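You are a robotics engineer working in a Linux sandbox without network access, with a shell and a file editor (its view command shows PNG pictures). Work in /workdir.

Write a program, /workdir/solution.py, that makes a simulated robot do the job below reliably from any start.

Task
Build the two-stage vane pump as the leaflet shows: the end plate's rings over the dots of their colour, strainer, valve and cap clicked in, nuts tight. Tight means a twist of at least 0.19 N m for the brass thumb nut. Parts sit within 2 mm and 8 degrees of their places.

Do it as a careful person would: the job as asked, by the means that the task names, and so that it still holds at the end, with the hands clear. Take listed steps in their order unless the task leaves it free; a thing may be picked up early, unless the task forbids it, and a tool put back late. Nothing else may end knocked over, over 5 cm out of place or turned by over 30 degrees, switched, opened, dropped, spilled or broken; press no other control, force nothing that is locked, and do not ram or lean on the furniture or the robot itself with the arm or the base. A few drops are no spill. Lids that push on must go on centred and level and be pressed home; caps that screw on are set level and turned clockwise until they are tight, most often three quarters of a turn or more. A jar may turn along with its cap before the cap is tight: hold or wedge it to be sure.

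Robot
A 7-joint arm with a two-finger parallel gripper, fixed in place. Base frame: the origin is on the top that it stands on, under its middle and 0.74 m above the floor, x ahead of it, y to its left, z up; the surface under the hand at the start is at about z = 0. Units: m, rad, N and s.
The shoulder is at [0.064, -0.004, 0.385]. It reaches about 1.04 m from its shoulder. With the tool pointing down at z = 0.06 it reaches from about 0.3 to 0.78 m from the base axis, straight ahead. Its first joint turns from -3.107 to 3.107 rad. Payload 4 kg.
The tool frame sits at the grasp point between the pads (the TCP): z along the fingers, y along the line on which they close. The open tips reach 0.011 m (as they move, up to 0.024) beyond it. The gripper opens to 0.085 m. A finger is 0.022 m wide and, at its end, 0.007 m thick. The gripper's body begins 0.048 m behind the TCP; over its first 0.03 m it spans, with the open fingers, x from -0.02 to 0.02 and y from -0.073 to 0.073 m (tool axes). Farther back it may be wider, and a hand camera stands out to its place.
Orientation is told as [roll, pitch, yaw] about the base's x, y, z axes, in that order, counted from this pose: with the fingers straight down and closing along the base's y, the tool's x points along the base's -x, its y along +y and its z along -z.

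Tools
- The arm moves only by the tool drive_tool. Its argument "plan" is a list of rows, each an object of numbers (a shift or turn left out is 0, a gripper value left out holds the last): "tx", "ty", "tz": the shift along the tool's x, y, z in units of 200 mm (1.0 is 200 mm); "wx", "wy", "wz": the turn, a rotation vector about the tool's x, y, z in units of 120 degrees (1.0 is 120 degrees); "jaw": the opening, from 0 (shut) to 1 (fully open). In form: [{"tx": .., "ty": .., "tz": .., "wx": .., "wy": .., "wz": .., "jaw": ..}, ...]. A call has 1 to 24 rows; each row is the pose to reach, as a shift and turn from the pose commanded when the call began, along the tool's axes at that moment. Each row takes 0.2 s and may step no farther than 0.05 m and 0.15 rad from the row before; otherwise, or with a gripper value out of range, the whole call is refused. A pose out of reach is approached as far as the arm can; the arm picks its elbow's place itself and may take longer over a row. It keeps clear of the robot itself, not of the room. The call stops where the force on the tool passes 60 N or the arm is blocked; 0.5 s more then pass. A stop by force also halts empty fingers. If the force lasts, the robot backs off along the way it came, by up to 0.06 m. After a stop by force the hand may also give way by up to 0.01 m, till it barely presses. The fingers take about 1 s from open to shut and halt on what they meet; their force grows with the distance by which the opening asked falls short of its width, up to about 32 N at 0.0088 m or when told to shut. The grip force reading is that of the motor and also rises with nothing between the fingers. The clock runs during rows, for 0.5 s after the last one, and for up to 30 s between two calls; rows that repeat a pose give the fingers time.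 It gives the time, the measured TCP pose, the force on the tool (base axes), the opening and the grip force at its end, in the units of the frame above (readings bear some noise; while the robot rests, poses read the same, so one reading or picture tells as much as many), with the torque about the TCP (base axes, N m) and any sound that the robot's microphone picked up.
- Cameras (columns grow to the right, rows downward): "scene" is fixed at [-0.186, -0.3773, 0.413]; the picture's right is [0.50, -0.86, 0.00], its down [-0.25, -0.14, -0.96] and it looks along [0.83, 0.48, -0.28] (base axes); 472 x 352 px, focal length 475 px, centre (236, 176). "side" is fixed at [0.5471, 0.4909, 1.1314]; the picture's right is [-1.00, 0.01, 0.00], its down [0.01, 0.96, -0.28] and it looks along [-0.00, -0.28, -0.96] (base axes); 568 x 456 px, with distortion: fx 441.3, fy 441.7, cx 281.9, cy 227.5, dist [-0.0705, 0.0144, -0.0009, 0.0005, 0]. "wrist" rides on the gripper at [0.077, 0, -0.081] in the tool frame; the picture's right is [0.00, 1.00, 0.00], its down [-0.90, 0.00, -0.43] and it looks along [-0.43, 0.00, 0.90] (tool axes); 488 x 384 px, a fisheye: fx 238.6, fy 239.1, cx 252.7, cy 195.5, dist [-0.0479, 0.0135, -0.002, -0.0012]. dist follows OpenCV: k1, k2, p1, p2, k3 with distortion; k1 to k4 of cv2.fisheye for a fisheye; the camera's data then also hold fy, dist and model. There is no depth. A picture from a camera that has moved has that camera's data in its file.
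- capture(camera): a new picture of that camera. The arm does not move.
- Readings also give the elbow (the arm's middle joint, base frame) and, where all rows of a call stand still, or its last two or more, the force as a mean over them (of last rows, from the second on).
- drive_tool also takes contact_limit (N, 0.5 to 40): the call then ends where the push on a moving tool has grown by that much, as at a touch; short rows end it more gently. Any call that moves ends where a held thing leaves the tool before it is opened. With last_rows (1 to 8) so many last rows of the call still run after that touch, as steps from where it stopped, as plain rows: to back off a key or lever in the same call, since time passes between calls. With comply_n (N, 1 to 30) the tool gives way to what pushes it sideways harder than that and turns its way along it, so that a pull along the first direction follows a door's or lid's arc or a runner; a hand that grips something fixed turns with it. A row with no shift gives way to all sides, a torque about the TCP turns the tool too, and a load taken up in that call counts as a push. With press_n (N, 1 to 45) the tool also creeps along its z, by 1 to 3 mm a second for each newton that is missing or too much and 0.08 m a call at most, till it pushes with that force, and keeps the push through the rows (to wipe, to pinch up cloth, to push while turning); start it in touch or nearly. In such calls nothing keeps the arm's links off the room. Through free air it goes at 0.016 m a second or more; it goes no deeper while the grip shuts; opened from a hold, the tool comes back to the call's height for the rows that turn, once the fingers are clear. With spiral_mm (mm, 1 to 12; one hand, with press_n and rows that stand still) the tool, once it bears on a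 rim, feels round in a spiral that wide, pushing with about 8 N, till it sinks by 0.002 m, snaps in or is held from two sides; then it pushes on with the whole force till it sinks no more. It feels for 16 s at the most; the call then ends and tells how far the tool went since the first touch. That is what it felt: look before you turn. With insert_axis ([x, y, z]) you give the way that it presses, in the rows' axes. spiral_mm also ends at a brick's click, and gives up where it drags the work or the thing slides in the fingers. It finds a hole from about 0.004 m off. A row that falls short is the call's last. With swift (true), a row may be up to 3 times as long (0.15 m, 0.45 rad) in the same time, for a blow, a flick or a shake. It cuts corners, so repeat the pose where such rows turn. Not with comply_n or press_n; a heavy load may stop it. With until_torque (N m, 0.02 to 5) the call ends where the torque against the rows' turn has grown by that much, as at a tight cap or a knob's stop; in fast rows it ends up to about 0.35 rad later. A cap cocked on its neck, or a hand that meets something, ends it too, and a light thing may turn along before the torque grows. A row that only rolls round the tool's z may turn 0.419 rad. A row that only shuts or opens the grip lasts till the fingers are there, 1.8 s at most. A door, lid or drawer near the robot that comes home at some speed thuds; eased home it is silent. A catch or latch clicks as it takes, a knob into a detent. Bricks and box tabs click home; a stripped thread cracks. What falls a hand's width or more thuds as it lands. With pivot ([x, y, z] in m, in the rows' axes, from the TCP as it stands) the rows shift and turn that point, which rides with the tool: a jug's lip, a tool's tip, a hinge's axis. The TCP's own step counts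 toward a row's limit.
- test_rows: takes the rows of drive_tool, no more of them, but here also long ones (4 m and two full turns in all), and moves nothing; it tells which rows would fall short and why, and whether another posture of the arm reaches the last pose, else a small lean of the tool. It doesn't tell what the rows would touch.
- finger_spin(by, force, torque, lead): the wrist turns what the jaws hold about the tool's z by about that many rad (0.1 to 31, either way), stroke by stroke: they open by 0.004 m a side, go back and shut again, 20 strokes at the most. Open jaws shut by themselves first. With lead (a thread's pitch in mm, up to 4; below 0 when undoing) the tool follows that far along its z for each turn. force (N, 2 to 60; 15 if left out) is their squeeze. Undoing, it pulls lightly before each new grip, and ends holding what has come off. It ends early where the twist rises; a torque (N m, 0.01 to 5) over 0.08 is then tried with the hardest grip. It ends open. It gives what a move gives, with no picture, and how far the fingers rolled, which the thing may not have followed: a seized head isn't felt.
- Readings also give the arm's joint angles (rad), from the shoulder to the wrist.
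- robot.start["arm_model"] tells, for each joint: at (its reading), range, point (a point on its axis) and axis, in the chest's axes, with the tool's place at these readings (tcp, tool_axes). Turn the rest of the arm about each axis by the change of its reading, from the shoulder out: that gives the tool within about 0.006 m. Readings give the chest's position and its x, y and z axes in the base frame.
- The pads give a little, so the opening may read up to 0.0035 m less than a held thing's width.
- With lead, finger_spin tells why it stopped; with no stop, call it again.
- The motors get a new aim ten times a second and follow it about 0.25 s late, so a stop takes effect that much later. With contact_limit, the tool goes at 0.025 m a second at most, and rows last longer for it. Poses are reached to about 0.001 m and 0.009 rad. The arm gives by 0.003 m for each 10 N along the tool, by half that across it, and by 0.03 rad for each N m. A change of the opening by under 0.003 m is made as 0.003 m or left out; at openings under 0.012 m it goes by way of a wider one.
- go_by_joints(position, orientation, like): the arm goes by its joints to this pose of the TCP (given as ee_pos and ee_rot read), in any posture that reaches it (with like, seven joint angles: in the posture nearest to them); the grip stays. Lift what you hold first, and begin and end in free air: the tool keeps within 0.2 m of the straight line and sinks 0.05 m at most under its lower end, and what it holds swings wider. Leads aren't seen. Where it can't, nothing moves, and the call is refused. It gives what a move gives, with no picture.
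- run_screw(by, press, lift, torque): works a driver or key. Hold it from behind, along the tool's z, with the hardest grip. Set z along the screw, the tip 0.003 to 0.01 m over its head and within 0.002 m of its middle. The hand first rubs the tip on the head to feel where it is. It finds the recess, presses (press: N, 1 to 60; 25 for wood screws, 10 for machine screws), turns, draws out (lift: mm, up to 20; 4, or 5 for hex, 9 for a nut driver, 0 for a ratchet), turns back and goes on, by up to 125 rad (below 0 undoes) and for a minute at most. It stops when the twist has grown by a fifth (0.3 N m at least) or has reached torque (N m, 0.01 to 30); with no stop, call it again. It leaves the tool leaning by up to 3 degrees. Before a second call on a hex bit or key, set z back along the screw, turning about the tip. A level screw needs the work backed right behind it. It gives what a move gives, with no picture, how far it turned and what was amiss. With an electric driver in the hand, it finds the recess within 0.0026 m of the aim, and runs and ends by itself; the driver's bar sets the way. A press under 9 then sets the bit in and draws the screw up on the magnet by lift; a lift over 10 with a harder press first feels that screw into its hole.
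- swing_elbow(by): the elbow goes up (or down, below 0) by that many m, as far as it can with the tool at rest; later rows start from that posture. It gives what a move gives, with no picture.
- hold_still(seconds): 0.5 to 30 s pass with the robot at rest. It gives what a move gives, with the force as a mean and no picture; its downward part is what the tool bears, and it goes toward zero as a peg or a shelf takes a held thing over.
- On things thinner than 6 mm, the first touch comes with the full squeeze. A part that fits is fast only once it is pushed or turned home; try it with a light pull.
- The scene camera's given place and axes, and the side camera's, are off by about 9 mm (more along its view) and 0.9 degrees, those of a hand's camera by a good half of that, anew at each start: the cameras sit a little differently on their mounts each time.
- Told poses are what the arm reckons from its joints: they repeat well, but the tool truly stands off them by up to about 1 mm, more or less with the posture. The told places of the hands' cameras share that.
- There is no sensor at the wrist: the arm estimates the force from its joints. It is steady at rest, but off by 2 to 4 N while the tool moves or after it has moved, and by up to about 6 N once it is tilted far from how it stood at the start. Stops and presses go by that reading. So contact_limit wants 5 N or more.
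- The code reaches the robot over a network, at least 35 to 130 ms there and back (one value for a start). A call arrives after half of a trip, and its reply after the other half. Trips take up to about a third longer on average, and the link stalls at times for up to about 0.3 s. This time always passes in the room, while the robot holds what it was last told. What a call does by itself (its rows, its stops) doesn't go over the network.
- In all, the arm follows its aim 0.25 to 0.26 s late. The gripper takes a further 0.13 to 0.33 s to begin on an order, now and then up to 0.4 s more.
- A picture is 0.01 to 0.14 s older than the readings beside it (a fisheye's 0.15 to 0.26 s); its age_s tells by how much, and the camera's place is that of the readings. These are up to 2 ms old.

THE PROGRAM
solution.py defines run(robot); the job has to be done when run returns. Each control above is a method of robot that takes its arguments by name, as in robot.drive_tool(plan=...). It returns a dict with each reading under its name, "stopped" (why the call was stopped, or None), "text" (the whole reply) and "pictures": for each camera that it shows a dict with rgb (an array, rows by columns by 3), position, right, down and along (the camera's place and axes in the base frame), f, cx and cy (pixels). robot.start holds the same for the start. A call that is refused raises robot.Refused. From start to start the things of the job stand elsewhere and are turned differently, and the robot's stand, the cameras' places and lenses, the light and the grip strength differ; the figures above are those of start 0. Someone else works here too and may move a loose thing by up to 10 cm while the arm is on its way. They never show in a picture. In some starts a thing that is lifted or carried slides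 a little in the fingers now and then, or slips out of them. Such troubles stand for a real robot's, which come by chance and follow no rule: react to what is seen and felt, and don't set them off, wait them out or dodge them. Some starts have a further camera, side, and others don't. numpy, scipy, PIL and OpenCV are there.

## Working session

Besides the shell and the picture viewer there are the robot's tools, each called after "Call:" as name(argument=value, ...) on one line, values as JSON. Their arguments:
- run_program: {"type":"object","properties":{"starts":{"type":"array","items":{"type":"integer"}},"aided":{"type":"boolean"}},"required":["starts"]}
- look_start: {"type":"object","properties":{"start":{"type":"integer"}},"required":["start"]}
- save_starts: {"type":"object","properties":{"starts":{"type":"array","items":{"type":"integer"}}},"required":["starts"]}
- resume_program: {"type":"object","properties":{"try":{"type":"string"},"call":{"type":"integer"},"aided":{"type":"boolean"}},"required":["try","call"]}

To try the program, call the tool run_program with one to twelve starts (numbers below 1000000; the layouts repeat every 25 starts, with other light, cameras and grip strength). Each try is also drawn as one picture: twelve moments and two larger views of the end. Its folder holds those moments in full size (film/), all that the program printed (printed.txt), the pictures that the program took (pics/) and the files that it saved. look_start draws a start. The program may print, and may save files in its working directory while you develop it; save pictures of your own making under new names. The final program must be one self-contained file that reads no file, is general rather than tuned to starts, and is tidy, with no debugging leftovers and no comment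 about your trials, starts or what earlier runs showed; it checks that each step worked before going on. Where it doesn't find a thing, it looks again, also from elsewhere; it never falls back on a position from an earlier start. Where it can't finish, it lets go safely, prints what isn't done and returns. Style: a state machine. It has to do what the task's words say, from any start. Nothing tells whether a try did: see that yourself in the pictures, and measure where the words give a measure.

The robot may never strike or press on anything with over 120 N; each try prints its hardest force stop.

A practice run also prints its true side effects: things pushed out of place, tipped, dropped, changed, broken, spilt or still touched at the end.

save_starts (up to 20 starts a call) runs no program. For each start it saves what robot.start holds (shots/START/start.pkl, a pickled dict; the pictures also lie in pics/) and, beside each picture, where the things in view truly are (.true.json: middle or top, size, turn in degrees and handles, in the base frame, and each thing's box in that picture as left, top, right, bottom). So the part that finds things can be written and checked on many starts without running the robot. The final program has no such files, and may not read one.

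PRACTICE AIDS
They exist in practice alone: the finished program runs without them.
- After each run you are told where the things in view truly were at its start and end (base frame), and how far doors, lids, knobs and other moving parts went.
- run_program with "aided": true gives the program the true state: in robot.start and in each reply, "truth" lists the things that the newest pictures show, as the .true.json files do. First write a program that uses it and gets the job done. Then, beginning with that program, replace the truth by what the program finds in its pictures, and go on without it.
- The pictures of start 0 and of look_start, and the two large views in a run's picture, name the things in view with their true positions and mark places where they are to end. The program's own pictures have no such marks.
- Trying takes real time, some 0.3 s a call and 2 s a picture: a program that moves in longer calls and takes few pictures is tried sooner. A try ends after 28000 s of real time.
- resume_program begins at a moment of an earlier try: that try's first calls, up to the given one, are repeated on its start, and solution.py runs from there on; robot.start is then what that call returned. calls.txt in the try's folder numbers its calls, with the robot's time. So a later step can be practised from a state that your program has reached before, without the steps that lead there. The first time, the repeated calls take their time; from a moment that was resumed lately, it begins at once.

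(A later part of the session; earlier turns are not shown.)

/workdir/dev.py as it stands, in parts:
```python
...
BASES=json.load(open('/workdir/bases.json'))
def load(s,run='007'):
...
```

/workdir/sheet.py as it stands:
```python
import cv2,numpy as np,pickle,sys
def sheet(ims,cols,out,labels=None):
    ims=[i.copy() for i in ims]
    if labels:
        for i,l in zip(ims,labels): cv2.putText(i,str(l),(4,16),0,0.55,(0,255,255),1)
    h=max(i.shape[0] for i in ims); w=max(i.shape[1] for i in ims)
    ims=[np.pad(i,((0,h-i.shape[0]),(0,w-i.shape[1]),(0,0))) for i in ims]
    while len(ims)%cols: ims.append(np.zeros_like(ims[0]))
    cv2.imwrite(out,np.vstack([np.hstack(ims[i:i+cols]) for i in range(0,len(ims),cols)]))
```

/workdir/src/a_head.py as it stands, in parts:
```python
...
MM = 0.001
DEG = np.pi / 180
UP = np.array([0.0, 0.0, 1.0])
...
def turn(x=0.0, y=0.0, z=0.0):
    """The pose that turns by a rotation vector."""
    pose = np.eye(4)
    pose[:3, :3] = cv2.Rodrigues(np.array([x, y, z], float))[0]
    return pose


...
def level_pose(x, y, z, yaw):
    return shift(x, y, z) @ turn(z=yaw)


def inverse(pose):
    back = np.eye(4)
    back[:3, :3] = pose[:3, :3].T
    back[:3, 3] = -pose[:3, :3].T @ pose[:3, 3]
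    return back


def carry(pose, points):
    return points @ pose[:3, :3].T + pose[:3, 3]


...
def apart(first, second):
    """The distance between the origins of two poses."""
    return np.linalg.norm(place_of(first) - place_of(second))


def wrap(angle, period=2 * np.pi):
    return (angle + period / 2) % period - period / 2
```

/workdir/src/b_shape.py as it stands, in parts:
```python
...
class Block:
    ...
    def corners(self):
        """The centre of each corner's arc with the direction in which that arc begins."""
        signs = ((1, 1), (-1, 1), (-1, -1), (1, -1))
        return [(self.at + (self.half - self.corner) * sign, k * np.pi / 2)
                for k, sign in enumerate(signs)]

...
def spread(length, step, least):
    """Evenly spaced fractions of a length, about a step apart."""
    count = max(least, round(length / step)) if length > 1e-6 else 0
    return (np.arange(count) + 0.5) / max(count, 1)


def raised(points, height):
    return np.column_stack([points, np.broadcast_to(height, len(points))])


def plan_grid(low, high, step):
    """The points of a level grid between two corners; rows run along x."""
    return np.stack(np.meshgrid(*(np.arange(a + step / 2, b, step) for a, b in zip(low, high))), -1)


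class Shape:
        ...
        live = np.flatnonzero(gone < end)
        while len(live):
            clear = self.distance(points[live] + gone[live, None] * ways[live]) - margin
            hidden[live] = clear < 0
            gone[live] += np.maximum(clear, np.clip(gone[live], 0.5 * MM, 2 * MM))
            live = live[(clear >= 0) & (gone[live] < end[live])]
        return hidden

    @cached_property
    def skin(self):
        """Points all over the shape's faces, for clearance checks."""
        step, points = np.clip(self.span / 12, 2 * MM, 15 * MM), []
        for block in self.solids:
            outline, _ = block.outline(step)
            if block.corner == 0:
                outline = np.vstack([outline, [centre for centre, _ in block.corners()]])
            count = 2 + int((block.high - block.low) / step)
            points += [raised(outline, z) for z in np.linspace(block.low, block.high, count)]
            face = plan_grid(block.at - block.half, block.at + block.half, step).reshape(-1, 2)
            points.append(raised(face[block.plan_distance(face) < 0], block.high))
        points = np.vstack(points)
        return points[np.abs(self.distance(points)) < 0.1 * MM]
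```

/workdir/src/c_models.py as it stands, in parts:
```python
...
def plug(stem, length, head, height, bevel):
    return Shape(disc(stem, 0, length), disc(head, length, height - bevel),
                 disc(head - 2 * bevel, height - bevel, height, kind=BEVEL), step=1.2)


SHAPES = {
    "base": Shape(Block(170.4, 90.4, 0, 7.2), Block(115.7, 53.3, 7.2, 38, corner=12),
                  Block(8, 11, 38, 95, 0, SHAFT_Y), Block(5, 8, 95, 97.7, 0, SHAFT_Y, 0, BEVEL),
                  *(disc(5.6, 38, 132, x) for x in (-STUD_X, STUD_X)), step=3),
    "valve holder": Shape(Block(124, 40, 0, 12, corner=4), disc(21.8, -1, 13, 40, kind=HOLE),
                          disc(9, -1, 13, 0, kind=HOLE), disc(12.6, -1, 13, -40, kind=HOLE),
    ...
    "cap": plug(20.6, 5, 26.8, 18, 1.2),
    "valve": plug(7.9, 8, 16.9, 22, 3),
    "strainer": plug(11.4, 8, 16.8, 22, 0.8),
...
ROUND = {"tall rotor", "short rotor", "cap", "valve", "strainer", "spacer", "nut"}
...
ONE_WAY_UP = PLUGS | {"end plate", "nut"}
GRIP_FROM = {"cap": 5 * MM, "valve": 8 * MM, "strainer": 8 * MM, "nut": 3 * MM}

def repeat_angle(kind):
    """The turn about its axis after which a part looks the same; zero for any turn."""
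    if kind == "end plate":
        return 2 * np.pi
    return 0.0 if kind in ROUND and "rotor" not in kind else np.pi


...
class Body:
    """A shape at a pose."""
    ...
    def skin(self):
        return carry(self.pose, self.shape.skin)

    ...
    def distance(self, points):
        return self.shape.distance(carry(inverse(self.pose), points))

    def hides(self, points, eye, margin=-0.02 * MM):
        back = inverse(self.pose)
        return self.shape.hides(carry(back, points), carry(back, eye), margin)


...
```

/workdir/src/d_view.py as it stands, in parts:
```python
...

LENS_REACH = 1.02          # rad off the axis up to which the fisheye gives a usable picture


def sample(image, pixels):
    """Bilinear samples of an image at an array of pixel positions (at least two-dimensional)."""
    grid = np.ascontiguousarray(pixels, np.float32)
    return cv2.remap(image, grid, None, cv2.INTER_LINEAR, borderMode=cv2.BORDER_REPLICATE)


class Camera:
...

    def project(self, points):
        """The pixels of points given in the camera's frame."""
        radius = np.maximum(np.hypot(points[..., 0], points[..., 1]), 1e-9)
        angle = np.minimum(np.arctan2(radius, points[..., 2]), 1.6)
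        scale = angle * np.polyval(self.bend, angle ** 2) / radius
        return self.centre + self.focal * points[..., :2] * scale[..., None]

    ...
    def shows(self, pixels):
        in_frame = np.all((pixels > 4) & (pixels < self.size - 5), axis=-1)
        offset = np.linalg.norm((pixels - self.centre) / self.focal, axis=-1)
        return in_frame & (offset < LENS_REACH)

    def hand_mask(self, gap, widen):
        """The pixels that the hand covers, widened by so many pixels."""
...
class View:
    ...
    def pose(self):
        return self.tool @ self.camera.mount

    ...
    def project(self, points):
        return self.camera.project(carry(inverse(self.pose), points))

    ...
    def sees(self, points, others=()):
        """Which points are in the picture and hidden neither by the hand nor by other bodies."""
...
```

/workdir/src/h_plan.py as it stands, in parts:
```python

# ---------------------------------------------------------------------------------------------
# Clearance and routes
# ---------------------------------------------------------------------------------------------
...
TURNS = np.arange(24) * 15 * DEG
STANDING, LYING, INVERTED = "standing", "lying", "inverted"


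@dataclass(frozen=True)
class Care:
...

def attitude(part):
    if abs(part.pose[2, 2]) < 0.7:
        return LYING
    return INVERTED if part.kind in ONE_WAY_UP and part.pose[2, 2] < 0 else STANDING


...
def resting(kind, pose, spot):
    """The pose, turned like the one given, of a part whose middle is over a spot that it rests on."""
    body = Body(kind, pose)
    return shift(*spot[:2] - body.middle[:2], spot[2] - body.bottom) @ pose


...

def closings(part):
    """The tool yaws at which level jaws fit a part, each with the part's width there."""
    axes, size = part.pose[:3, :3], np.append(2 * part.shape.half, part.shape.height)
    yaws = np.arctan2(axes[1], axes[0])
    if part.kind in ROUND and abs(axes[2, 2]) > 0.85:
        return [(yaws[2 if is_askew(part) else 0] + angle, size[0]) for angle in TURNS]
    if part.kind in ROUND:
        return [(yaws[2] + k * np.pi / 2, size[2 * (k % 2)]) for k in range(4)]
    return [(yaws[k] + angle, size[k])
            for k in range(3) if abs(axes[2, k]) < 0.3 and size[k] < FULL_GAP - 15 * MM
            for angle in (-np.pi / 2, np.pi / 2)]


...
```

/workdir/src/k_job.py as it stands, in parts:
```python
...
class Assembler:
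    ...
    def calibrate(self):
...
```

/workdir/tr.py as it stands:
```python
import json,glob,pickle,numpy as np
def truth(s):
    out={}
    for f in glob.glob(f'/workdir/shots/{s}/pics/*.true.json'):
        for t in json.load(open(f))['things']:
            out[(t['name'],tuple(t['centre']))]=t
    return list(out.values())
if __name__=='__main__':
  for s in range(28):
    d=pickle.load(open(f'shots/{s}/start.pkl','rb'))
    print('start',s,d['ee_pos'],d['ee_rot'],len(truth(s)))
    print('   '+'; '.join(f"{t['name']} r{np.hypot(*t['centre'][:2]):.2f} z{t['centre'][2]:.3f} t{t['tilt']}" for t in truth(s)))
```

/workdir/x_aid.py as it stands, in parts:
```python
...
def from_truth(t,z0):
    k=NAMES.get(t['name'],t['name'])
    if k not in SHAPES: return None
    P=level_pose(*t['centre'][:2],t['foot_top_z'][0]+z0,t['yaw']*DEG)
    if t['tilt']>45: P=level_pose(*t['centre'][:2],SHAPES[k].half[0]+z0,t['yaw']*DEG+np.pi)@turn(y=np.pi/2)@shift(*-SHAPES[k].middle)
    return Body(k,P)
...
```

View /workdir/v/kv.png

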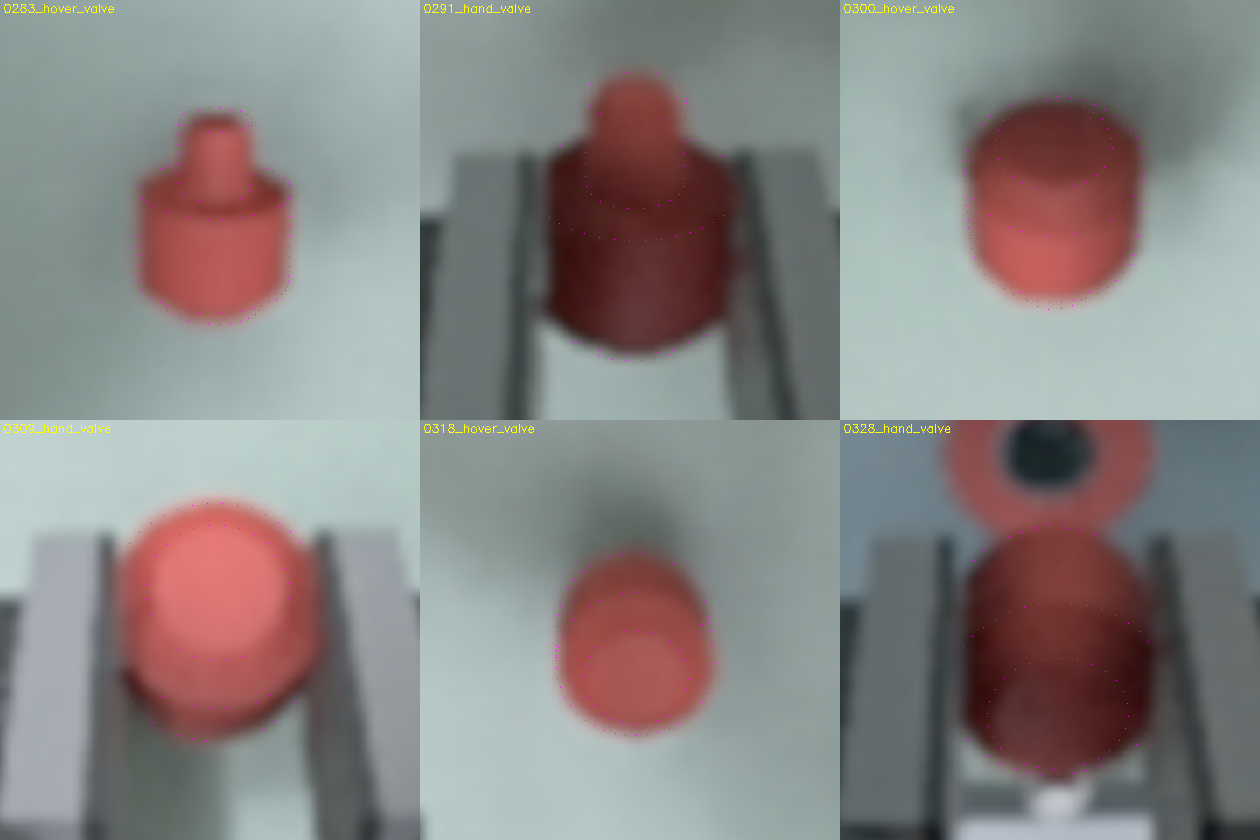

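```bash
cd /workdir && cat x_collect.py | cut -c1-220; cat t3.py | cut -c1-200 | head -40; cat > t19.py <<'E'
from dev import *
cam,vs,tr=load(int(sys.argv[1]))
ims=[cv2.putText((255*v.image[...,::-1]**0.8).astype('u1'),k,(5,20),0,0.6,(0,255,255)) for k,v in vs.items() if k.startswith('sur') or k=='high']
cv2.imwrite('v/a.png',cv2.resize(np.vstack([np.hstack(ims[i:i+4]) for i in (0,4,8)]),None,fx=0.8,fy=0.8,interpolation=cv2.INTER_AREA))
E
python3 t19.py 1
```

```text
TAB={(0.3733, 0.365, 0.3163): [0.517, 0.178, -2.347], (0.4713, -0.026, 0.3999): [0.485, 0.199, -2.359], (0.2545, 0.4751, 0.3045): [0.487, 0.143, -2.375], (0.4247, -0.339, 0.3308): [0.24, -0.521, 2.355], (0.4227, 0.1607, 

import pickle
def run(robot):
    arm=Arm(robot); x,y,yaw=TAB[tuple(robot.start['ee_pos'])]; B=level_pose(x,y,0,yaw)
    data=dict(start={k:v for k,v in robot.start.items()},views=[])
    log=open('log.txt','w')
    def aimed(target,dist,yaw,lean):
        T=tool_pose((0,0,0),yaw,lean); C=T@arm.camera.mount
        return shift(*(target-place_of(C)-dist*C[:3,2]))@T
    def go(T,name):
        q=joints_for(T,cur[0])
        if q is None: print('no ik',name,file=log); return False
        n=int(np.ceil(np.abs(q-cur[0]).max()/0.1))+1
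        path=[arm_at(cur[0]+(q-cur[0])*k/n)[2] for k in range(1,n+1)]
        rows=[];last=arm.aim
        for p in path: rows+=between(last,p); last=p
        ok=arm.drive(rows); cur[0]=q
        arm.wait()
        print(name,ok,np.round(arm.joints-q,2),np.round(place_of(inverse(T)@arm.tool)/MM,1),np.round(turn_of(inverse(T)@arm.tool),3),arm.reply['stopped'],file=log)
        o=robot.capture(camera='wrist')
        data['views'].append(dict(name=name,pic=o['pictures']['wrist'],gap=arm.gap,joints=arm.joints,truth=o['truth']))
        return True
    az=bearing((x,y))
    p=SHOULDER*[1,1,0]+np.append(0.38*heading(az),0.33)
    T=tool_pose(p,az); q=joints_for(T); arm.by_joints(T,q); cur=[q]
    go(T,'high')
    c=carry(B,UP*0.05)
    for k,(dy,lean,dist) in enumerate([(0,0,.23),(0.9,0,.25),(1.57,-0.45,.24),(2.2,0,.23),(0,0.45,.25),(-0.9,0,.23),(-1.57,0.0,.25),(-2.6,0,.23)]):
        go(aimed(c,dist,yaw+np.pi+dy,lean),f'cal{k}')
    for k,(u,v) in enumerate([(0.15,-0.17),(0.35,-0.12),(0.35,0.1),(0.15,0.1),(-0.05,0.12),(-0.22,0.12),(-0.38,0.2),(-0.4,-0.02),(-0.36,-0.2),(-0.2,-0.17),(-0.03,-0.17)]):
        t=carry(B,np.array([u,v,0]))
        for lean in (0.25,0.45,0.65,0.85,0,-0.2,-0.4):
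            T=aimed(t,0.29,bearing(t),lean)
            if joints_for(T) is not None and outreach(place_of(T))>0.25: go(T,f'sur{k}'); break
    pickle.dump(data,open('data.pkl','wb'))
from dev import *
import json
out={};ims=[]
for s in range(25):
    d=pickle.load(open(f'shots/{s}/start.pkl','rb')); cam=start_camera(d); v=View(cam,d['pictures']['wrist'],0.0853)
    L=np.log(cv2.GaussianBlur(v.image,(0,0),0.7)+0.04); a=L[...,1]-(L[...,0]+L[...,2])/2; b=L[...,2]-L[...,0]
    yy,xx=np.mgrid[:384,:488]; ok=cam.shows(np.stack([xx,yy],-1))&~cam.hand_mask(0.0853,3)
    hi=ok&(a>np.percentile(a[ok],70)); a0,b0=np.median(a[hi]),np.median(b[hi])
    teal=ok&(b>b0+0.15)&(a>a0-0.05)
    n,lab=cv2.connectedComponents(teal.astype(np.uint8)); best=None
    for k in range(1,n):
        px=np.argwhere(lab==k)[:,::-1]
        if len(px)<100: continue
        P=v.at_height(px,0.033); c=P.mean(0); w,e=np.linalg.eigh(np.cov(P[:,:2].T))
        for dy in (-10,0,10):
          B=Body('base',level_pose(c[0],c[1],0,np.arctan2(e[1,1],e[0,1])+dy*DEG))
          f=refine(B,[v],doubt=(10,10,0,0,0,8),rounds=((8,6),WIDE,NARROW))
          if best is None or f.support>best[0]: best=(f.support,B)
    B=best[1]; y=yaw_of(B.pose)
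    if heading(y)@B.pose[:2,3]>0: y=wrap(y+np.pi)
    out[s]=[round(float(B.pose[0,3]),3),round(float(B.pose[1,3]),3),round(float(y),3)]
    print(s,round(best[0],2),out[s],round(y/DEG)); ims.append(draw(v,[B],2,70))
json.dump(out,open('bases.json','w')); sheet(ims,7,'v/a.png',range(25))Traceback (most recent call last):
  File "/workdir/t19.py", line 4, in <module>
    cv2.imwrite('v/a.png',cv2.resize(np.vstack([np.hstack(ims[i:i+4]) for i in (0,4,8)]),None,fx=0.8,fy=0.8,interpolation=cv2.INTER_AREA))
                                     ~~~~~~~~~^^^^^^^^^^^^^^^^^^^^^^^^^^^^^^^^^^^^^^^^^^
    return _nx.concatenate(arrs, 0, dtype=dtype, casting=casting)
           ~~~~~~~~~~~~~~~^^^^^^^^^^^^^^^^^^^^^^^^^^^^^^^^^^^^^^^
ValueError: all the input array dimensions except for the concatenation axis must match exactly, but along dimension 1, the array at index 0 has size 1952 and the array at index 2 has size 1464
```

View /workdir/v/a.png

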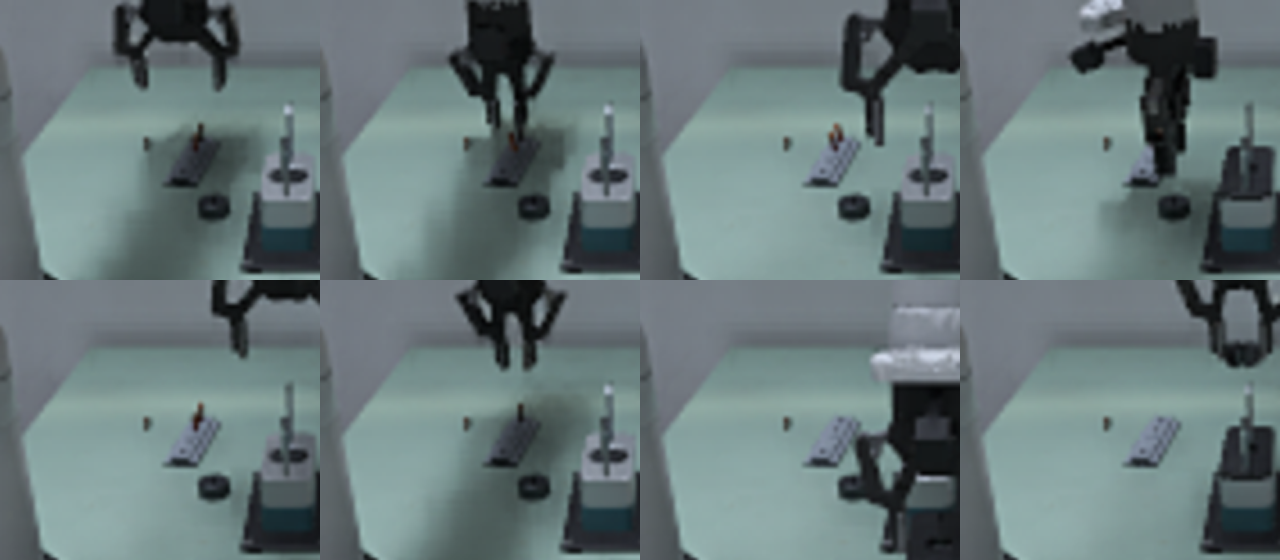

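```bash
cd /workdir && sed -i "s/^cv2.imwrite/ims+=[ims[0]*0]*3\ncv2.imwrite/" t19.py && python3 t19.py 1
```

```text
(no output)
```

View /workdir/v/a.png

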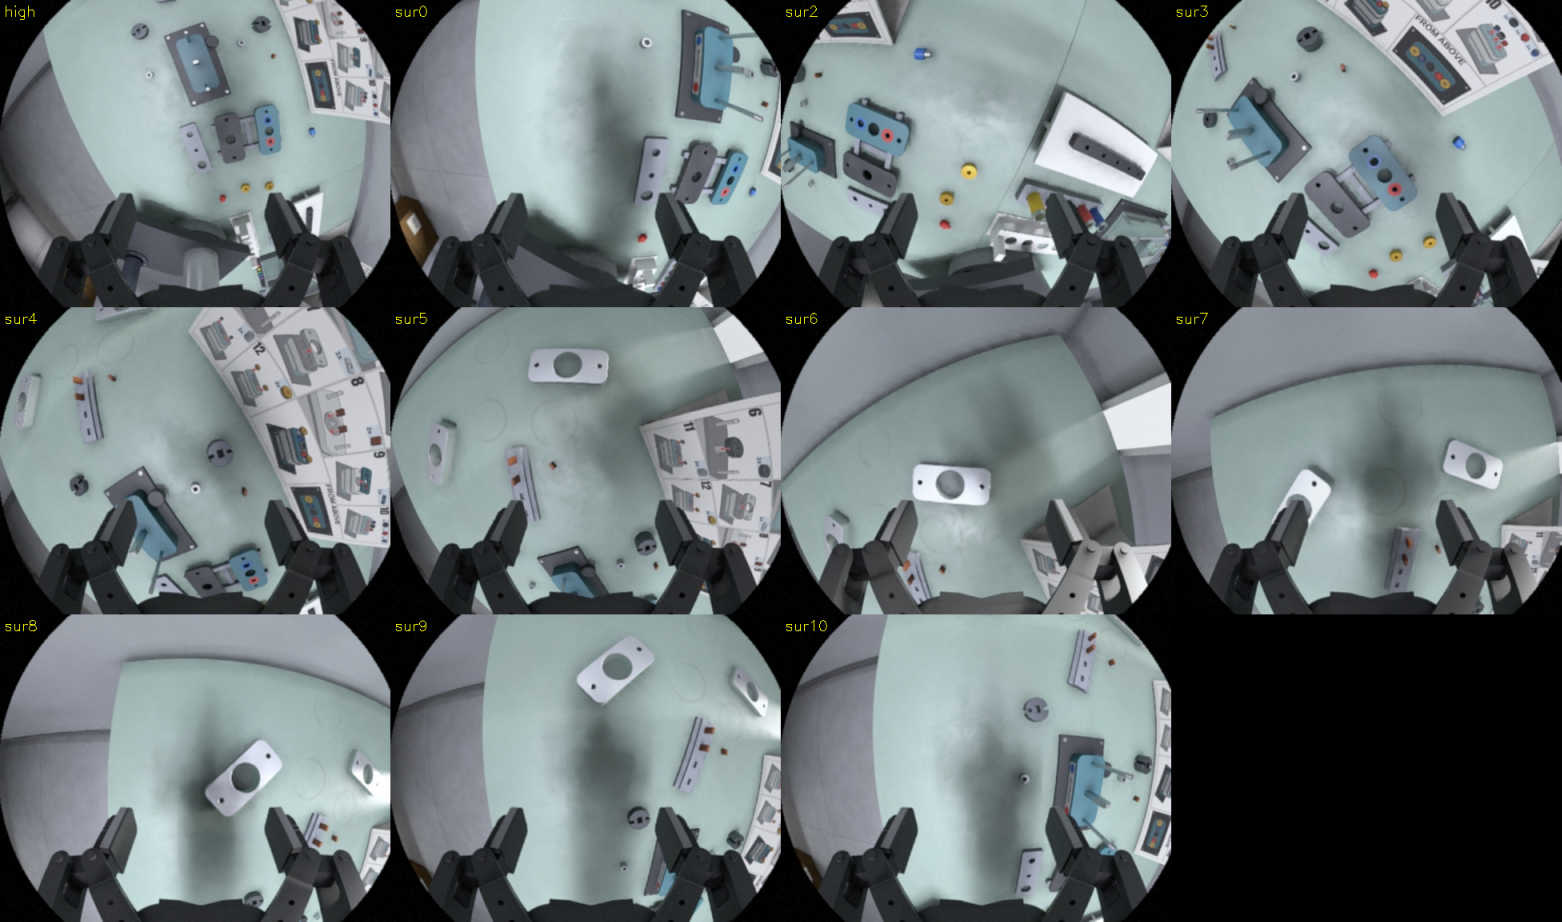

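```bash
cd /workdir && python3 - <<'E'
from tr import truth
import collections
c=collections.defaultdict(collections.Counter)
for s in range(25):
    for t in truth(s): c[t['name']][(round(t['foot_top_z'][0]*1000),int(t['tilt']>45))]+=1
for k,v in c.items(): print(k,dict(v))
E
cat > t20.py <<'E'
from dev import *
exec(open('x_aid.py').read())
def scene(s):
    cam,vs,tr=load(s); B=Body('base',level_pose(*BASES[str(s)][:2],0,BASES[str(s)][2]))
    calibrate(B,[v for k,v in vs.items() if k.startswith('cal')][:6])
    th=[b for b in (from_truth(t,B.pose[2,3]) for t in tr) if b]
    return B,vs,th
def tones(v):
    L=np.log(v.image+0.04); T=np.stack([L.mean(2),L[...,1]-(L[...,0]+L[...,2])/2,L[...,2]-L[...,0]],-1)
    ok=v.camera.shows(np.stack(np.meshgrid(np.arange(488),np.arange(384)),-1))&~v.camera.hand_mask(v.gap,3)
    S=cv2.GaussianBlur(T,(0,0),1.5); ref=np.median(S[ok&(S[...,1]>np.percentile(S[ok,1],70))],0)
    m=ok&(np.abs(S[...,1]-ref[1])<0.055)&(np.abs(S[...,2]-ref[2])<0.08)
    m=cv2.erode(m.astype('u1'),np.ones((3,3))).astype('f4')
    num=ref*1e-4; den=1e-4
    for sg,w in ((6,1),(20,0.05)): num=num+w*cv2.GaussianBlur(T*m[...,None],(0,0),sg); den=den+w*cv2.GaussianBlur(m,(0,0),sg)[...,None]
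    return (T-num/den).astype('f4'),ref,m
if __name__=='__main__':
  import collections; D=collections.defaultdict(list); ims=[]
  for s in (0,1,5,13,20,23):
    B,vs,th=scene(s); refs=[]
    for k,v in vs.items():
        t,ref,m=tones(v); refs.append(ref)
        if k=='sur4': ims.append(np.hstack([np.clip(128+t[...,i]*g,0,255)*(1 if i else 1) for i,g in ((0,120),(1,600),(2,250))]+[m*255]))
        for b in th+[B]:
            if np.linalg.norm(v.eye-b.middle)>0.36: continue
            P=b.shape.skin; e=carry(inverse(b.pose),v.eye); P=carry(b.pose,P[~b.shape.hides(P,e)]); 
            if b.kind=='base': P=P[abs(P[:,2]-0.038)<0.002]
            P=P+0.25*(b.middle-P)*(b.shape.span<0.025); P=P[v.sees(P,[o for o in th+[B] if o is not b and apart(o.pose,b.pose)<0.12])]
            if len(P)>15: D[b.kind].append(np.median(sample(t,v.project(P)[None])[0],0))
    print(s,round(B.pose[2,3]*1e3,1),np.percentile(refs,[0,50,100],axis=0).T.round(2).tolist())
  for k,x in D.items(): print('%-13s'%k,len(x),*[np.percentile(x,[2,15,50,85,98],axis=0)[:,i] for i in range(3)])
  cv2.imwrite('v/a.png',cv2.resize(np.vstack(ims[:3]),None,fx=.75,fy=.75,interpolation=cv2.INTER_AREA))
E
timeout 500 python3 t20.py 2>&1 | cut -c1-200 | head -40
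```

```text
tall stator {(0, 0): 25}
tall rotor {(0, 0): 25}
tall vane {(8, 0): 38}
middle plate {(12, 0): 25}
short stator {(0, 0): 25}
short rotor {(0, 0): 25}
short vane {(0, 0): 33}
end plate {(12, 0): 25}
steel spacer {(0, 0): 50}
inlet strainer {(0, 1): 25}
exhaust valve {(0, 1): 25}
shaft cap {(0, 0): 16, (8, 0): 3, (-6, 1): 1, (-1, 0): 1, (-3, 1): 2, (-2, 0): 1, (-5, 1): 1}
brass thumb nut {(0, 0): 38}
plate rest {(0, 0): 3}
pump leaflet {(0, 0): 2}
vane holder {(0, 0): 3}
valve holder {(0, 0): 4}
[ WARN:0@14.196] global loadsave.cpp:1063 imwrite_ Unsupported depth image for selected encoder is fallbacked to CV_8U.
0 -0.2 [[-0.66, -0.4, -0.22], [0.08, 0.09, 0.09], [0.02, 0.02, 0.02]]
1 -0.2 [[-0.73, -0.55, -0.36], [0.07, 0.08, 0.08], [0.13, 0.13, 0.14]]
5 0.1 [[-0.95, -0.71, -0.55], [0.1, 0.11, 0.12], [-0.12, -0.12, -0.12]]
13 -0.1 [[-0.86, -0.63, -0.48], [0.07, 0.08, 0.08], [0.06, 0.06, 0.07]]
20 -0.2 [[-0.72, -0.56, -0.4], [0.07, 0.07, 0.08], [-0.11, -0.11, -0.1]]
23 0.0 [[-0.93, -0.66, -0.43], [0.09, 0.1, 0.1], [0.11, 0.11, 0.12]]
base          78 [-0.6  -0.49 -0.39 -0.31 -0.22] [-0.02 -0.01  0.02  0.04  0.05] [0.19 0.23 0.31 0.39 0.43]
tall rotor    52 [-0.66 -0.46 -0.36 -0.08  0.05] [-0.1  -0.09 -0.07 -0.04 -0.03] [0.01 0.02 0.03 0.04 0.05]
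tall vane     95 [-1.29 -1.12 -0.91 -0.71 -0.5 ] [-0.18 -0.17 -0.15 -0.14 -0.13] [-0.75 -0.63 -0.49 -0.29 -0.16]
short vane    89 [-1.13 -0.96 -0.83 -0.54 -0.4 ] [-0.16 -0.11 -0.09 -0.07 -0.04] [-0.73 -0.58 -0.45 -0.34 -0.22]
spacer        47 [-0.4  -0.29 -0.2   0.13  0.24] [-0.07 -0.06 -0.04 -0.02 -0.  ] [-0.05 -0.02  0.    0.01  0.02]
valve         28 [-0.84 -0.73 -0.65 -0.57 -0.49] [-0.57 -0.55 -0.53 -0.51 -0.49] [-1.22 -1.15 -1.12 -1.07 -1.04]
cap           63 [-0.91 -0.81 -0.69 -0.5  -0.22] [-0.1  -0.1  -0.08 -0.05 -0.03] [-0.02 -0.01 -0.    0.    0.18]
nut           48 [-0.72 -0.57 -0.28  0.17  0.38] [0.08 0.21 0.24 0.26 0.27] [-1.22 -1.17 -1.12 -0.81 -0.37]
middle plate  48 [-0.43 -0.4  -0.32 -0.21 -0.15] [-0.1  -0.1  -0.09 -0.08 -0.07] [-0.02 -0.01 -0.01 -0.    0.01]
end plate     34 [-0.41 -0.31 -0.2  -0.14 -0.01] [0.   0.01 0.03 0.04 0.04] [0.2  0.21 0.3  0.35 0.36]
strainer      30 [-0.62 -0.48 -0.37 -0.32 -0.2 ] [-0.13 -0.12 -0.11 -0.1  -0.1 ] [0.47 0.59 0.7  0.83 0.88]
tall stator   35 [-0.1   0.03  0.14  0.43  0.59] [-0.08 -0.07 -0.06 -0.03  0.  ] [-0.04 -0.03 -0.01  0.    0.01]
short stator  22 [-0.08  0.13  0.3   0.5   0.57] [-0.08 -0.08 -0.07 -0.05 -0.02] [-0.03 -0.02 -0.01 -0.    0.02]
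short rotor   46 [-0.69 -0.5  -0.26 -0.01  0.18] [-0.1  -0.1  -0.09 -0.08 -0.06] [0.01 0.02 0.04 0.05 0.06]
valve holder  11 [-0.06 -0.04  0.    0.06  0.08] [-0.09 -0.08 -0.07 -0.06 -0.05] [0.01 0.02 0.02 0.03 0.03]
vane holder   9 [-0.26 -0.19 -0.11 -0.05 -0.02] [-0.1  -0.09 -0.09 -0.08 -0.05] [0.02 0.02 0.02 0.03 0.03]
```

View /workdir/v/a.png

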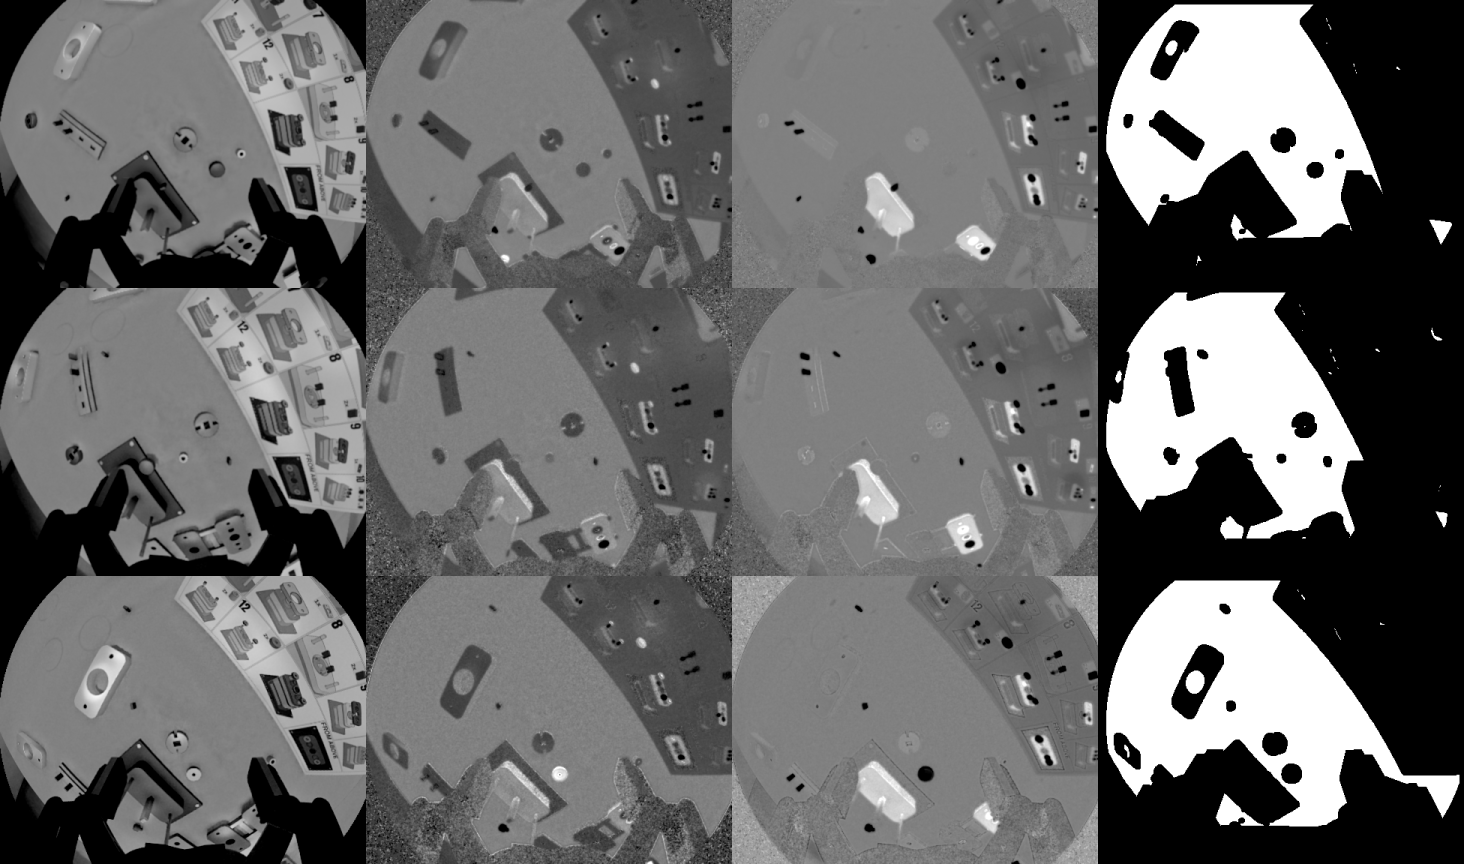

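```bash
cd /workdir && python3 - <<'E'
p='src/d_view.py'; s=open(p).read()
s=s.replace('''    def project(self, points):
        return self.camera.project(carry(inverse(self.pose), points))
''','''    @cached_property
    def usable(self):
        pixels = plan_grid((-0.5, -0.5), self.camera.size - 0.5, 1.0)
        return self.camera.shows(pixels) & ~self.camera.hand_mask(self.gap, 3)

    @cached_property
    def tones(self):
        """Brightness, greenness and blueness (log ratios), each less that of the bench nearby."""
        red, green, blue = np.moveaxis(np.log(self.image + 0.04), 2, 0)
        tones = np.dstack([(red + green + blue) / 3, green - (red + blue) / 2, blue - red])
        smooth = cv2.GaussianBlur(tones, (0, 0), 1.5)
        greenest = self.usable & (smooth[..., 1] > np.percentile(smooth[self.usable, 1], 75))
        usual = np.median(smooth[greenest], axis=0)
        bench = self.usable & np.all(np.abs(smooth - usual)[..., 1:] < (0.055, 0.08), axis=2)
        bench = cv2.erode(bench.astype(np.float32), np.ones((3, 3)))[..., None]
        sums = np.dstack([tones * bench, bench])
        sums = cv2.GaussianBlur(sums, (0, 0), 6) + 0.05 * cv2.GaussianBlur(sums, (0, 0), 20)
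        return (tones - (sums[..., :3] + 1e-4 * usual) / (sums[..., 3:] + 1e-4)).astype(np.float32)

    @cached_property
    def paints(self):
        """For each pixel, how much it looks like anything but the bench, and like each paint."""
        light, green, blue = np.moveaxis(cv2.GaussianBlur(self.tones, (0, 0), 0.6), 2, 0)
        strange = np.sqrt((green / 0.06) ** 2 + (blue / 0.15) ** 2
                          + (np.maximum(np.abs(light) - 0.15, 0) / 0.35) ** 2)
        strange = np.clip(1.5 * strange - 0.5, 0, 1)
        hue, strength = np.arctan2(green + 0.05, blue) / DEG, np.hypot(green + 0.05, blue)
        paints = {"any": strange, "grey": strange * np.clip(2 - np.abs(blue) / 0.12, 0, 1)}
        for name, (middle, least) in HUES.items():
            paints[name] = (np.clip(1.8 - np.abs(wrap(hue - middle, 360)) / 8, 0, 1)
                            * np.clip(2 * strength / least - 1, 0, 1))
        return np.dstack([paints[name] for name in PAINTS]).astype(np.float32)

    def project(self, points):
        return self.camera.project(carry(inverse(self.pose), points))
''')
s=s.replace('''LENS_REACH = 1.02          # rad off the axis up to which the fisheye gives a usable picture
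''','''LENS_REACH = 1.02          # rad off the axis up to which the fisheye gives a usable picture
HUES = {"teal": (13, 0.2), "blue": (-5, 0.45), "red": (-157, 0.6), "brown": (-171, 0.25),
        "brass": (166, 0.45)}   # each paint's hue (degrees) and its least strength
PAINTS = ["any", "grey", *HUES]
''')
open(p,'w').write(s)
p='src/c_models.py'; s=open(p).read()
s=s.replace('''GRIP_FROM =''','''PAINT_OF = {"base": "teal", "end plate": "teal", "tall vane": "brown", "short vane": "brown",
            "valve": "red", "strainer": "blue", "nut": "brass"}
GRIP_FROM =''').replace("plug(7.9, 8, 16.9, 22, 3)","plug(7.7, 8, 16.8, 22, 3.3)")
open(p,'w').write(s)
E
cat > src/e_find.py <<'E'


# ---------------------------------------------------------------------------------------------
# Finding things
# ---------------------------------------------------------------------------------------------

CELL = 1.5 * MM


def edge_field(image, floor):
    """Edge directions as (cos, sin) of twice their angle, scaled to one where they are strong."""
    image = image.reshape(*image.shape[:2], -1)
    along, across = (cv2.Sobel(image, -1, *order, scale=1 / 8).reshape(image.shape)
                     for order in ((1, 0), (0, 1)))
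    field = np.dstack([np.sum(along ** 2 - across ** 2, axis=2), np.sum(2 * along * across, axis=2)])
    return field / (np.linalg.norm(field, axis=2, keepdims=True) + floor ** 2)


class Mosaic:
    """Several views laid over each other on level planes, in a frame that stands on the bench."""

    def __init__(self, views, frame, low, high, screens=(), reach=0.33):
        self.views, self.frame, self.screens, self.reach = views, frame, screens, reach
        self.low = np.array(low)
        self.grid = plan_grid(low, high, CELL).astype(np.float32)
        self.layers = {}

    def cell_of(self, points):
        return (points[..., :2] - self.low) / CELL - 0.5

    def window(self, centre, reach):
        low, high = (np.maximum(self.cell_of(centre[:2] + side), 0).astype(int) for side in (-reach, reach))
        return slice(low[1], high[1]), slice(low[0], high[0])

    def screened(self, eye, height):
        """The cells of a plane that the screens hide from an eye."""
        mask = np.zeros(self.grid.shape[:2], np.uint8)
        for body in self.screens:
            for block in body.shape.solids:
                outline = np.vstack([block.outline(20 * MM)[0], [c for c, _ in block.corners()]])
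                points = np.vstack([raised(outline, z) for z in np.linspace(block.low, block.high, 30)])
                points = carry(inverse(self.frame) @ body.pose, points)
                points = points[(points[:, 2] > height + 2 * MM) & (points[:, 2] < eye[2] - 20 * MM)]
                if len(points):
                    points = eye + (points - eye) * (height - eye[2]) / (points[:, 2:] - eye[2])
                    cv2.fillConvexPoly(mask, cv2.convexHull(self.cell_of(points).astype(np.int32)), 1)
        return cv2.dilate(mask, np.ones((3, 3))) > 0

    def sightings(self, height):
        """For each view: its window in the grid, the pixels of those cells and their weights."""
        for view in self.views:
            eye = carry(inverse(self.frame), view.eye)
            window = self.window(eye, self.reach)
            cells = self.grid[window]
            if min(cells.shape[:2]) < 3:
                continue
            points = np.dstack([cells, np.full_like(cells[..., 0], height)])
            pixels = view.camera.project(carry((inverse(view.pose) @ self.frame).astype("f4"), points))
            weight = (0.3 / np.linalg.norm(points - eye.astype("f4"), axis=2)) ** 5
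            weight *= sample(view.usable.astype(np.float32), pixels) > 0.99
            yield view, window, pixels, weight * ~self.screened(eye, height)[window]

    def layer(self, height):
        """The edge field and the paints on the plane at about a height; zero where none sees it."""
        height = round(height / (2 * MM)) * 2 * MM
        if height not in self.layers:
            sums = np.zeros((*self.grid.shape[:2], 3 + len(PAINTS)), np.float32)
            for view, window, pixels, weight in self.sightings(height):
                edges = edge_field(sample(view.tones, pixels), 0.03)
                values = np.dstack([edges, sample(view.paints, pixels), np.ones_like(weight)])
                sums[window] += weight[..., None] * values
            self.layers[height] = sums[..., :-1] / (sums[..., -1:] + 0.02)
        return self.layers[height]

    def matches(self, kind, pose, count, where=None):
        """The likeliest bodies of a kind that lie as at a pose, but shifted and turned.

        Each is scored by the outline and paint of a level cut near its top.
        """
        body = Body(kind, pose)
        height = cut_height(body)
        window = np.s_[:, :] if where is None else self.window(*where)
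        layer = self.layer(height)[window]
        if min(layer.shape[:2]) < 3:
            return []
        planes = [np.ascontiguousarray(layer[..., k]) for k in (0, 1, 2 + paint_index(kind))]
        angles = search_angles(body)
        best, turns = np.zeros(layer.shape[:2], np.float32), np.zeros(layer.shape[:2])
        for angle in angles:
            kernels = cut_kernels(Body(kind, turn(z=angle) @ pose), height - 0.5 * MM)
            score = sum(cv2.filter2D(plane, -1, kernel, borderType=cv2.BORDER_CONSTANT)
                        for plane, kernel in zip(planes, kernels))
            turns[score > best] = angle
            best = np.maximum(best, score)
        peaks = np.argwhere((best == ndimage.maximum_filter(best, 7)) & (best > 0.2))
        peaks = sorted(map(tuple, peaks), key=lambda cell: -best[cell])[:count]
        return [(best[cell], Body(kind, self.frame @ level_pose(*self.grid[window][cell], 0, turns[cell]) @ pose))
                for cell in peaks]

    def clutter(self, known):
        """Points that look like something from every side, but belong to no known body."""
        found, below = [], True
        for height in np.arange(4, 110, 8) * MM:
            bench, seen = np.zeros((2, *self.grid.shape[:2]), np.float32)
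            for view, window, pixels, weight in self.sightings(height):
                bench[window] += (weight > 0) * (sample(view.paints[..., 0].copy(), pixels) < 0.5)
                seen[window] += weight > 0
            below = below & (seen > 1) & (bench == 0)
            solid = ndimage.binary_opening(below, iterations=2)
            shell = solid & ~ndimage.binary_erosion(solid, iterations=3)
            found.append(raised(self.grid[::3, ::3][shell[::3, ::3]], height))
        points = carry(self.frame, np.vstack(found))
        for body in known:
            footprint = cKDTree(body.skin[:, :2])
            points = points[footprint.query(points[:, :2])[0] > 12 * MM]
        return points


def paint_index(kind):
    return PAINTS.index(PAINT_OF.get(kind, "grey"))


def cut_height(body):
    """The height at which a body's outline looks most alike from all sides."""
    if body.kind in ROUND and attitude(body) == LYING:
        return body.middle[2]
    points = body.skin
    reach = np.linalg.norm((points - body.middle)[:, :2], axis=1)
    heights = np.sort(points[reach > 0.9 * reach.max(), 2])
    return 38 * MM if body.kind == "base" else heights[-1]


def search_angles(body):
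    period = repeat_angle(body.kind)
    if attitude(body) == LYING:
        period = 2 * np.pi if body.kind in ONE_WAY_UP else np.pi
    return period * spread(period * max(body.shape.span, 12 * MM), 3 * MM, least=1) if period else [0.0]


def cut_kernels(body, height):
    """Weights for the edge field and the paint round a body whose middle is over the origin."""
    reach = (np.ceil(body.shape.span / CELL) + 4.5) * CELL
    cells = plan_grid((-reach, -reach), (reach, reach), CELL)
    outside = body.distance(np.dstack([cells, np.full_like(cells[..., 0], height)]))
    inside = (outside < 0).astype(np.float32)
    ring = cv2.dilate(inside, np.ones((7, 7))) - cv2.dilate(inside, np.ones((3, 3)))
    slope = edge_field(cv2.GaussianBlur(inside, (0, 0), 0.7), 0.25)
    slope /= 2 * np.linalg.norm(slope, axis=2).sum()
    return slope[..., 0], slope[..., 1], (inside / inside.sum() - ring / ring.sum()) / 2


def rest_poses(kind, height):
    """The poses in which a part can rest at a height, with its middle over the origin."""
    poses = [np.eye(4)]
    if kind in ONE_WAY_UP:
        poses.append(turn(x=np.pi))
    if kind in ROUND or "vane" in kind:
        poses.append(turn(y=np.pi / 2))
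    if "vane" in kind or "stator" in kind:
        poses.append(turn(x=np.pi / 2))
    return [resting(kind, pose, height * UP) for pose in poses]


def best_views(body, views, others, count):
    """The views that show most of a body, and largest."""
    points = body.skin[body.skin[:, 2] > body.middle[2] - 1 * MM]
    points = points[::1 + len(points) // 30]
    views = sorted(views, key=lambda view: np.linalg.norm(view.eye - body.middle))[:2 * count + 2]
    merits = [view.sees(points, others).mean() / np.linalg.norm(view.eye - body.middle) ** 2
              for view in views]
    return [views[k] for k in np.argsort(merits)[::-1][:count] if merits[k] > 0.2 * max(merits)]


def paint_share(body, views, others):
    """How much of a body's shown faces has the paint of its kind."""
    points = body.shape.skin[::1 + len(body.shape.skin) // 300]
    shares = [np.zeros(1)]
    for view in views:
        shown = carry(body.pose, points[~body.shape.hides(points, carry(inverse(body.pose), view.eye))])
        shown = shown[view.sees(shown, others)]
        if len(shown):
            shares.append(sample(view.paints[..., paint_index(body.kind)].copy(), view.project(shown)[None])[0])
    return np.concatenate(shares).mean()


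def neighbours(body, bodies, reach):
    return [other for other in bodies if other is not body
            and np.linalg.norm(other.middle - body.middle) < other.shape.span + body.shape.span + reach]


def overlap(first, second):
    """How deep two bodies reach into each other."""
    return -min(first.distance(second.skin).min(), second.distance(first.skin).min())
E
python3 - <<'E'
import re
p='/workdir/src/h_plan.py'; s=open(p).read()
a=s.index("def attitude(part):"); b=s.index("def closings(part):")
block=s[a:b]; s=s[:a]+s[b:]; s=s.replace('STANDING, LYING, INVERTED = "standing", "lying", "inverted"\n','')
open(p,'w').write(s)
p='/workdir/src/c_models.py'; s=open(p).read()
k="# ---------------------------------------------------------------------------------------------\n# The hand"
s=s.replace(k,'STANDING, LYING, INVERTED = "standing", "lying", "inverted"\n\n\n'+block+k); open(p,'w').write(s)
E
cat > t21.py <<'E'
from t20 import *
s=int(sys.argv[1]); B,vs,th=scene(s); views=[v for k,v in vs.items() if k not in('cal6','cal7','high')]
t0=time.process_time(); M=Mosaic(views,B.pose,(-0.56,-0.3),(0.5,0.34),[B,Body('robot stand',np.eye(4))]); L=M.layer(0.018); print('layer',time.process_time()-t0)
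cv2.imwrite('v/a.png',np.vstack([np.hstack([np.linalg.norm(L[...,:2],axis=2),L[...,3]]),np.hstack([L[...,2],L[...,4:].sum(2)])])*255)
for kind in SHAPES:
    if kind in ('robot stand','leaflet','base'): continue
    t0=time.process_time(); out=[]
    for h in ([12,0] if 'plate' in kind and 'rest' not in kind else [8,0] if kind in ('tall vane','cap') else [0]):
      for i,P in enumerate(rest_poses(kind,h*MM)[:1 if 'holder' in kind else 9]):
        for sc,b in M.matches(kind,P,4):
            d=min([np.linalg.norm((b.middle-t.middle)[:2]) for t in th if t.kind==kind] or [9]); out.append((sc,f"{sc:.2f}{'*' if d<0.005 else ''}({h},{i})"))
    print(kind,'%.1fs'%(time.process_time()-t0),*[o for _,o in sorted(out)[::-1][:8]])
E
timeout 500 python3 t21.py 1 2>&1 | cut -c1-200 | head -40
```

```text
[ WARN:0@3.187] global loadsave.cpp:1063 imwrite_ Unsupported depth image for selected encoder is fallbacked to CV_8U.
layer 2.2551918859999995
valve holder 2.8s 0.64*(0,0) 0.45(0,0) 0.40(0,0) 0.39(0,0)
vane holder 2.9s 0.42(0,0) 0.42(0,0) 0.42(0,0) 0.40(0,0)
plate rest 4.0s 0.30(0,0) 0.30(0,0) 0.29(0,0) 0.29(0,0)
tall rotor 2.4s 0.72*(0,0) 0.36(0,1) 0.32(0,1) 0.31(0,1) 0.31(0,1) 0.30(0,0) 0.29(0,0) 0.29(0,0)
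short rotor 1.6s 0.66*(0,0) 0.44(0,0) 0.38(0,1) 0.38(0,1) 0.35(0,1) 0.34(0,1) 0.32(0,0) 0.32(0,0)
tall stator 7.8s 0.85*(0,0) 0.57(0,0) 0.48(0,1) 0.42(0,1) 0.42(0,1) 0.42(0,1) 0.36(0,0) 0.30(0,0)
short stator 5.7s 0.87*(0,0) 0.55(0,0) 0.47(0,0) 0.45(0,1) 0.44(0,1) 0.43(0,1) 0.43(0,1) 0.32(0,0)
tall vane 5.8s 0.53*(8,0) 0.53*(8,0) 0.45*(0,0) 0.38*(0,0) 0.38(8,0) 0.36(0,0) 0.36(0,0) 0.36(8,0)
short vane 2.0s 0.67*(0,0) 0.61*(0,0) 0.46(0,0) 0.44(0,0) 0.43*(0,2) 0.43*(0,1) 0.42*(0,1) 0.35(0,1)
middle plate 6.6s 0.74(12,0) 0.59*(12,0) 0.54(0,0) 0.53(12,0) 0.42(12,0) 0.38(0,0) 0.36(0,0) 0.36(0,0)
end plate 22.8s 0.68*(12,1) 0.68*(12,0) 0.43*(0,1) 0.43*(0,0) 0.40(12,1) 0.40(12,0) 0.40(12,1) 0.40(12,0)
cap 3.2s 0.65*(8,0) 0.61*(8,1) 0.50*(0,0) 0.49(8,1) 0.47*(8,2) 0.46*(0,1) 0.45(0,2) 0.44(8,2)
valve 1.2s 0.67*(0,2) 0.63(0,0) 0.55*(0,1) 0.37(0,0) 0.35(0,1) 0.34(0,0) 0.34(0,1) 0.33(0,1)
strainer 1.2s 0.68*(0,1) 0.61*(0,2) 0.54(0,0) 0.52*(0,0) 0.41(0,0) 0.35(0,0) 0.34(0,2) 0.34(0,1)
spacer 1.1s 0.70*(0,0) 0.68*(0,0) 0.47(0,1) 0.42(0,1) 0.42(0,1) 0.42(0,0) 0.42(0,1) 0.41(0,0)
nut 1.2s 0.82*(0,0) 0.81*(0,1) 0.72*(0,1) 0.70*(0,0) 0.53(0,0) 0.53(0,1) 0.45(0,0) 0.45(0,1)
```

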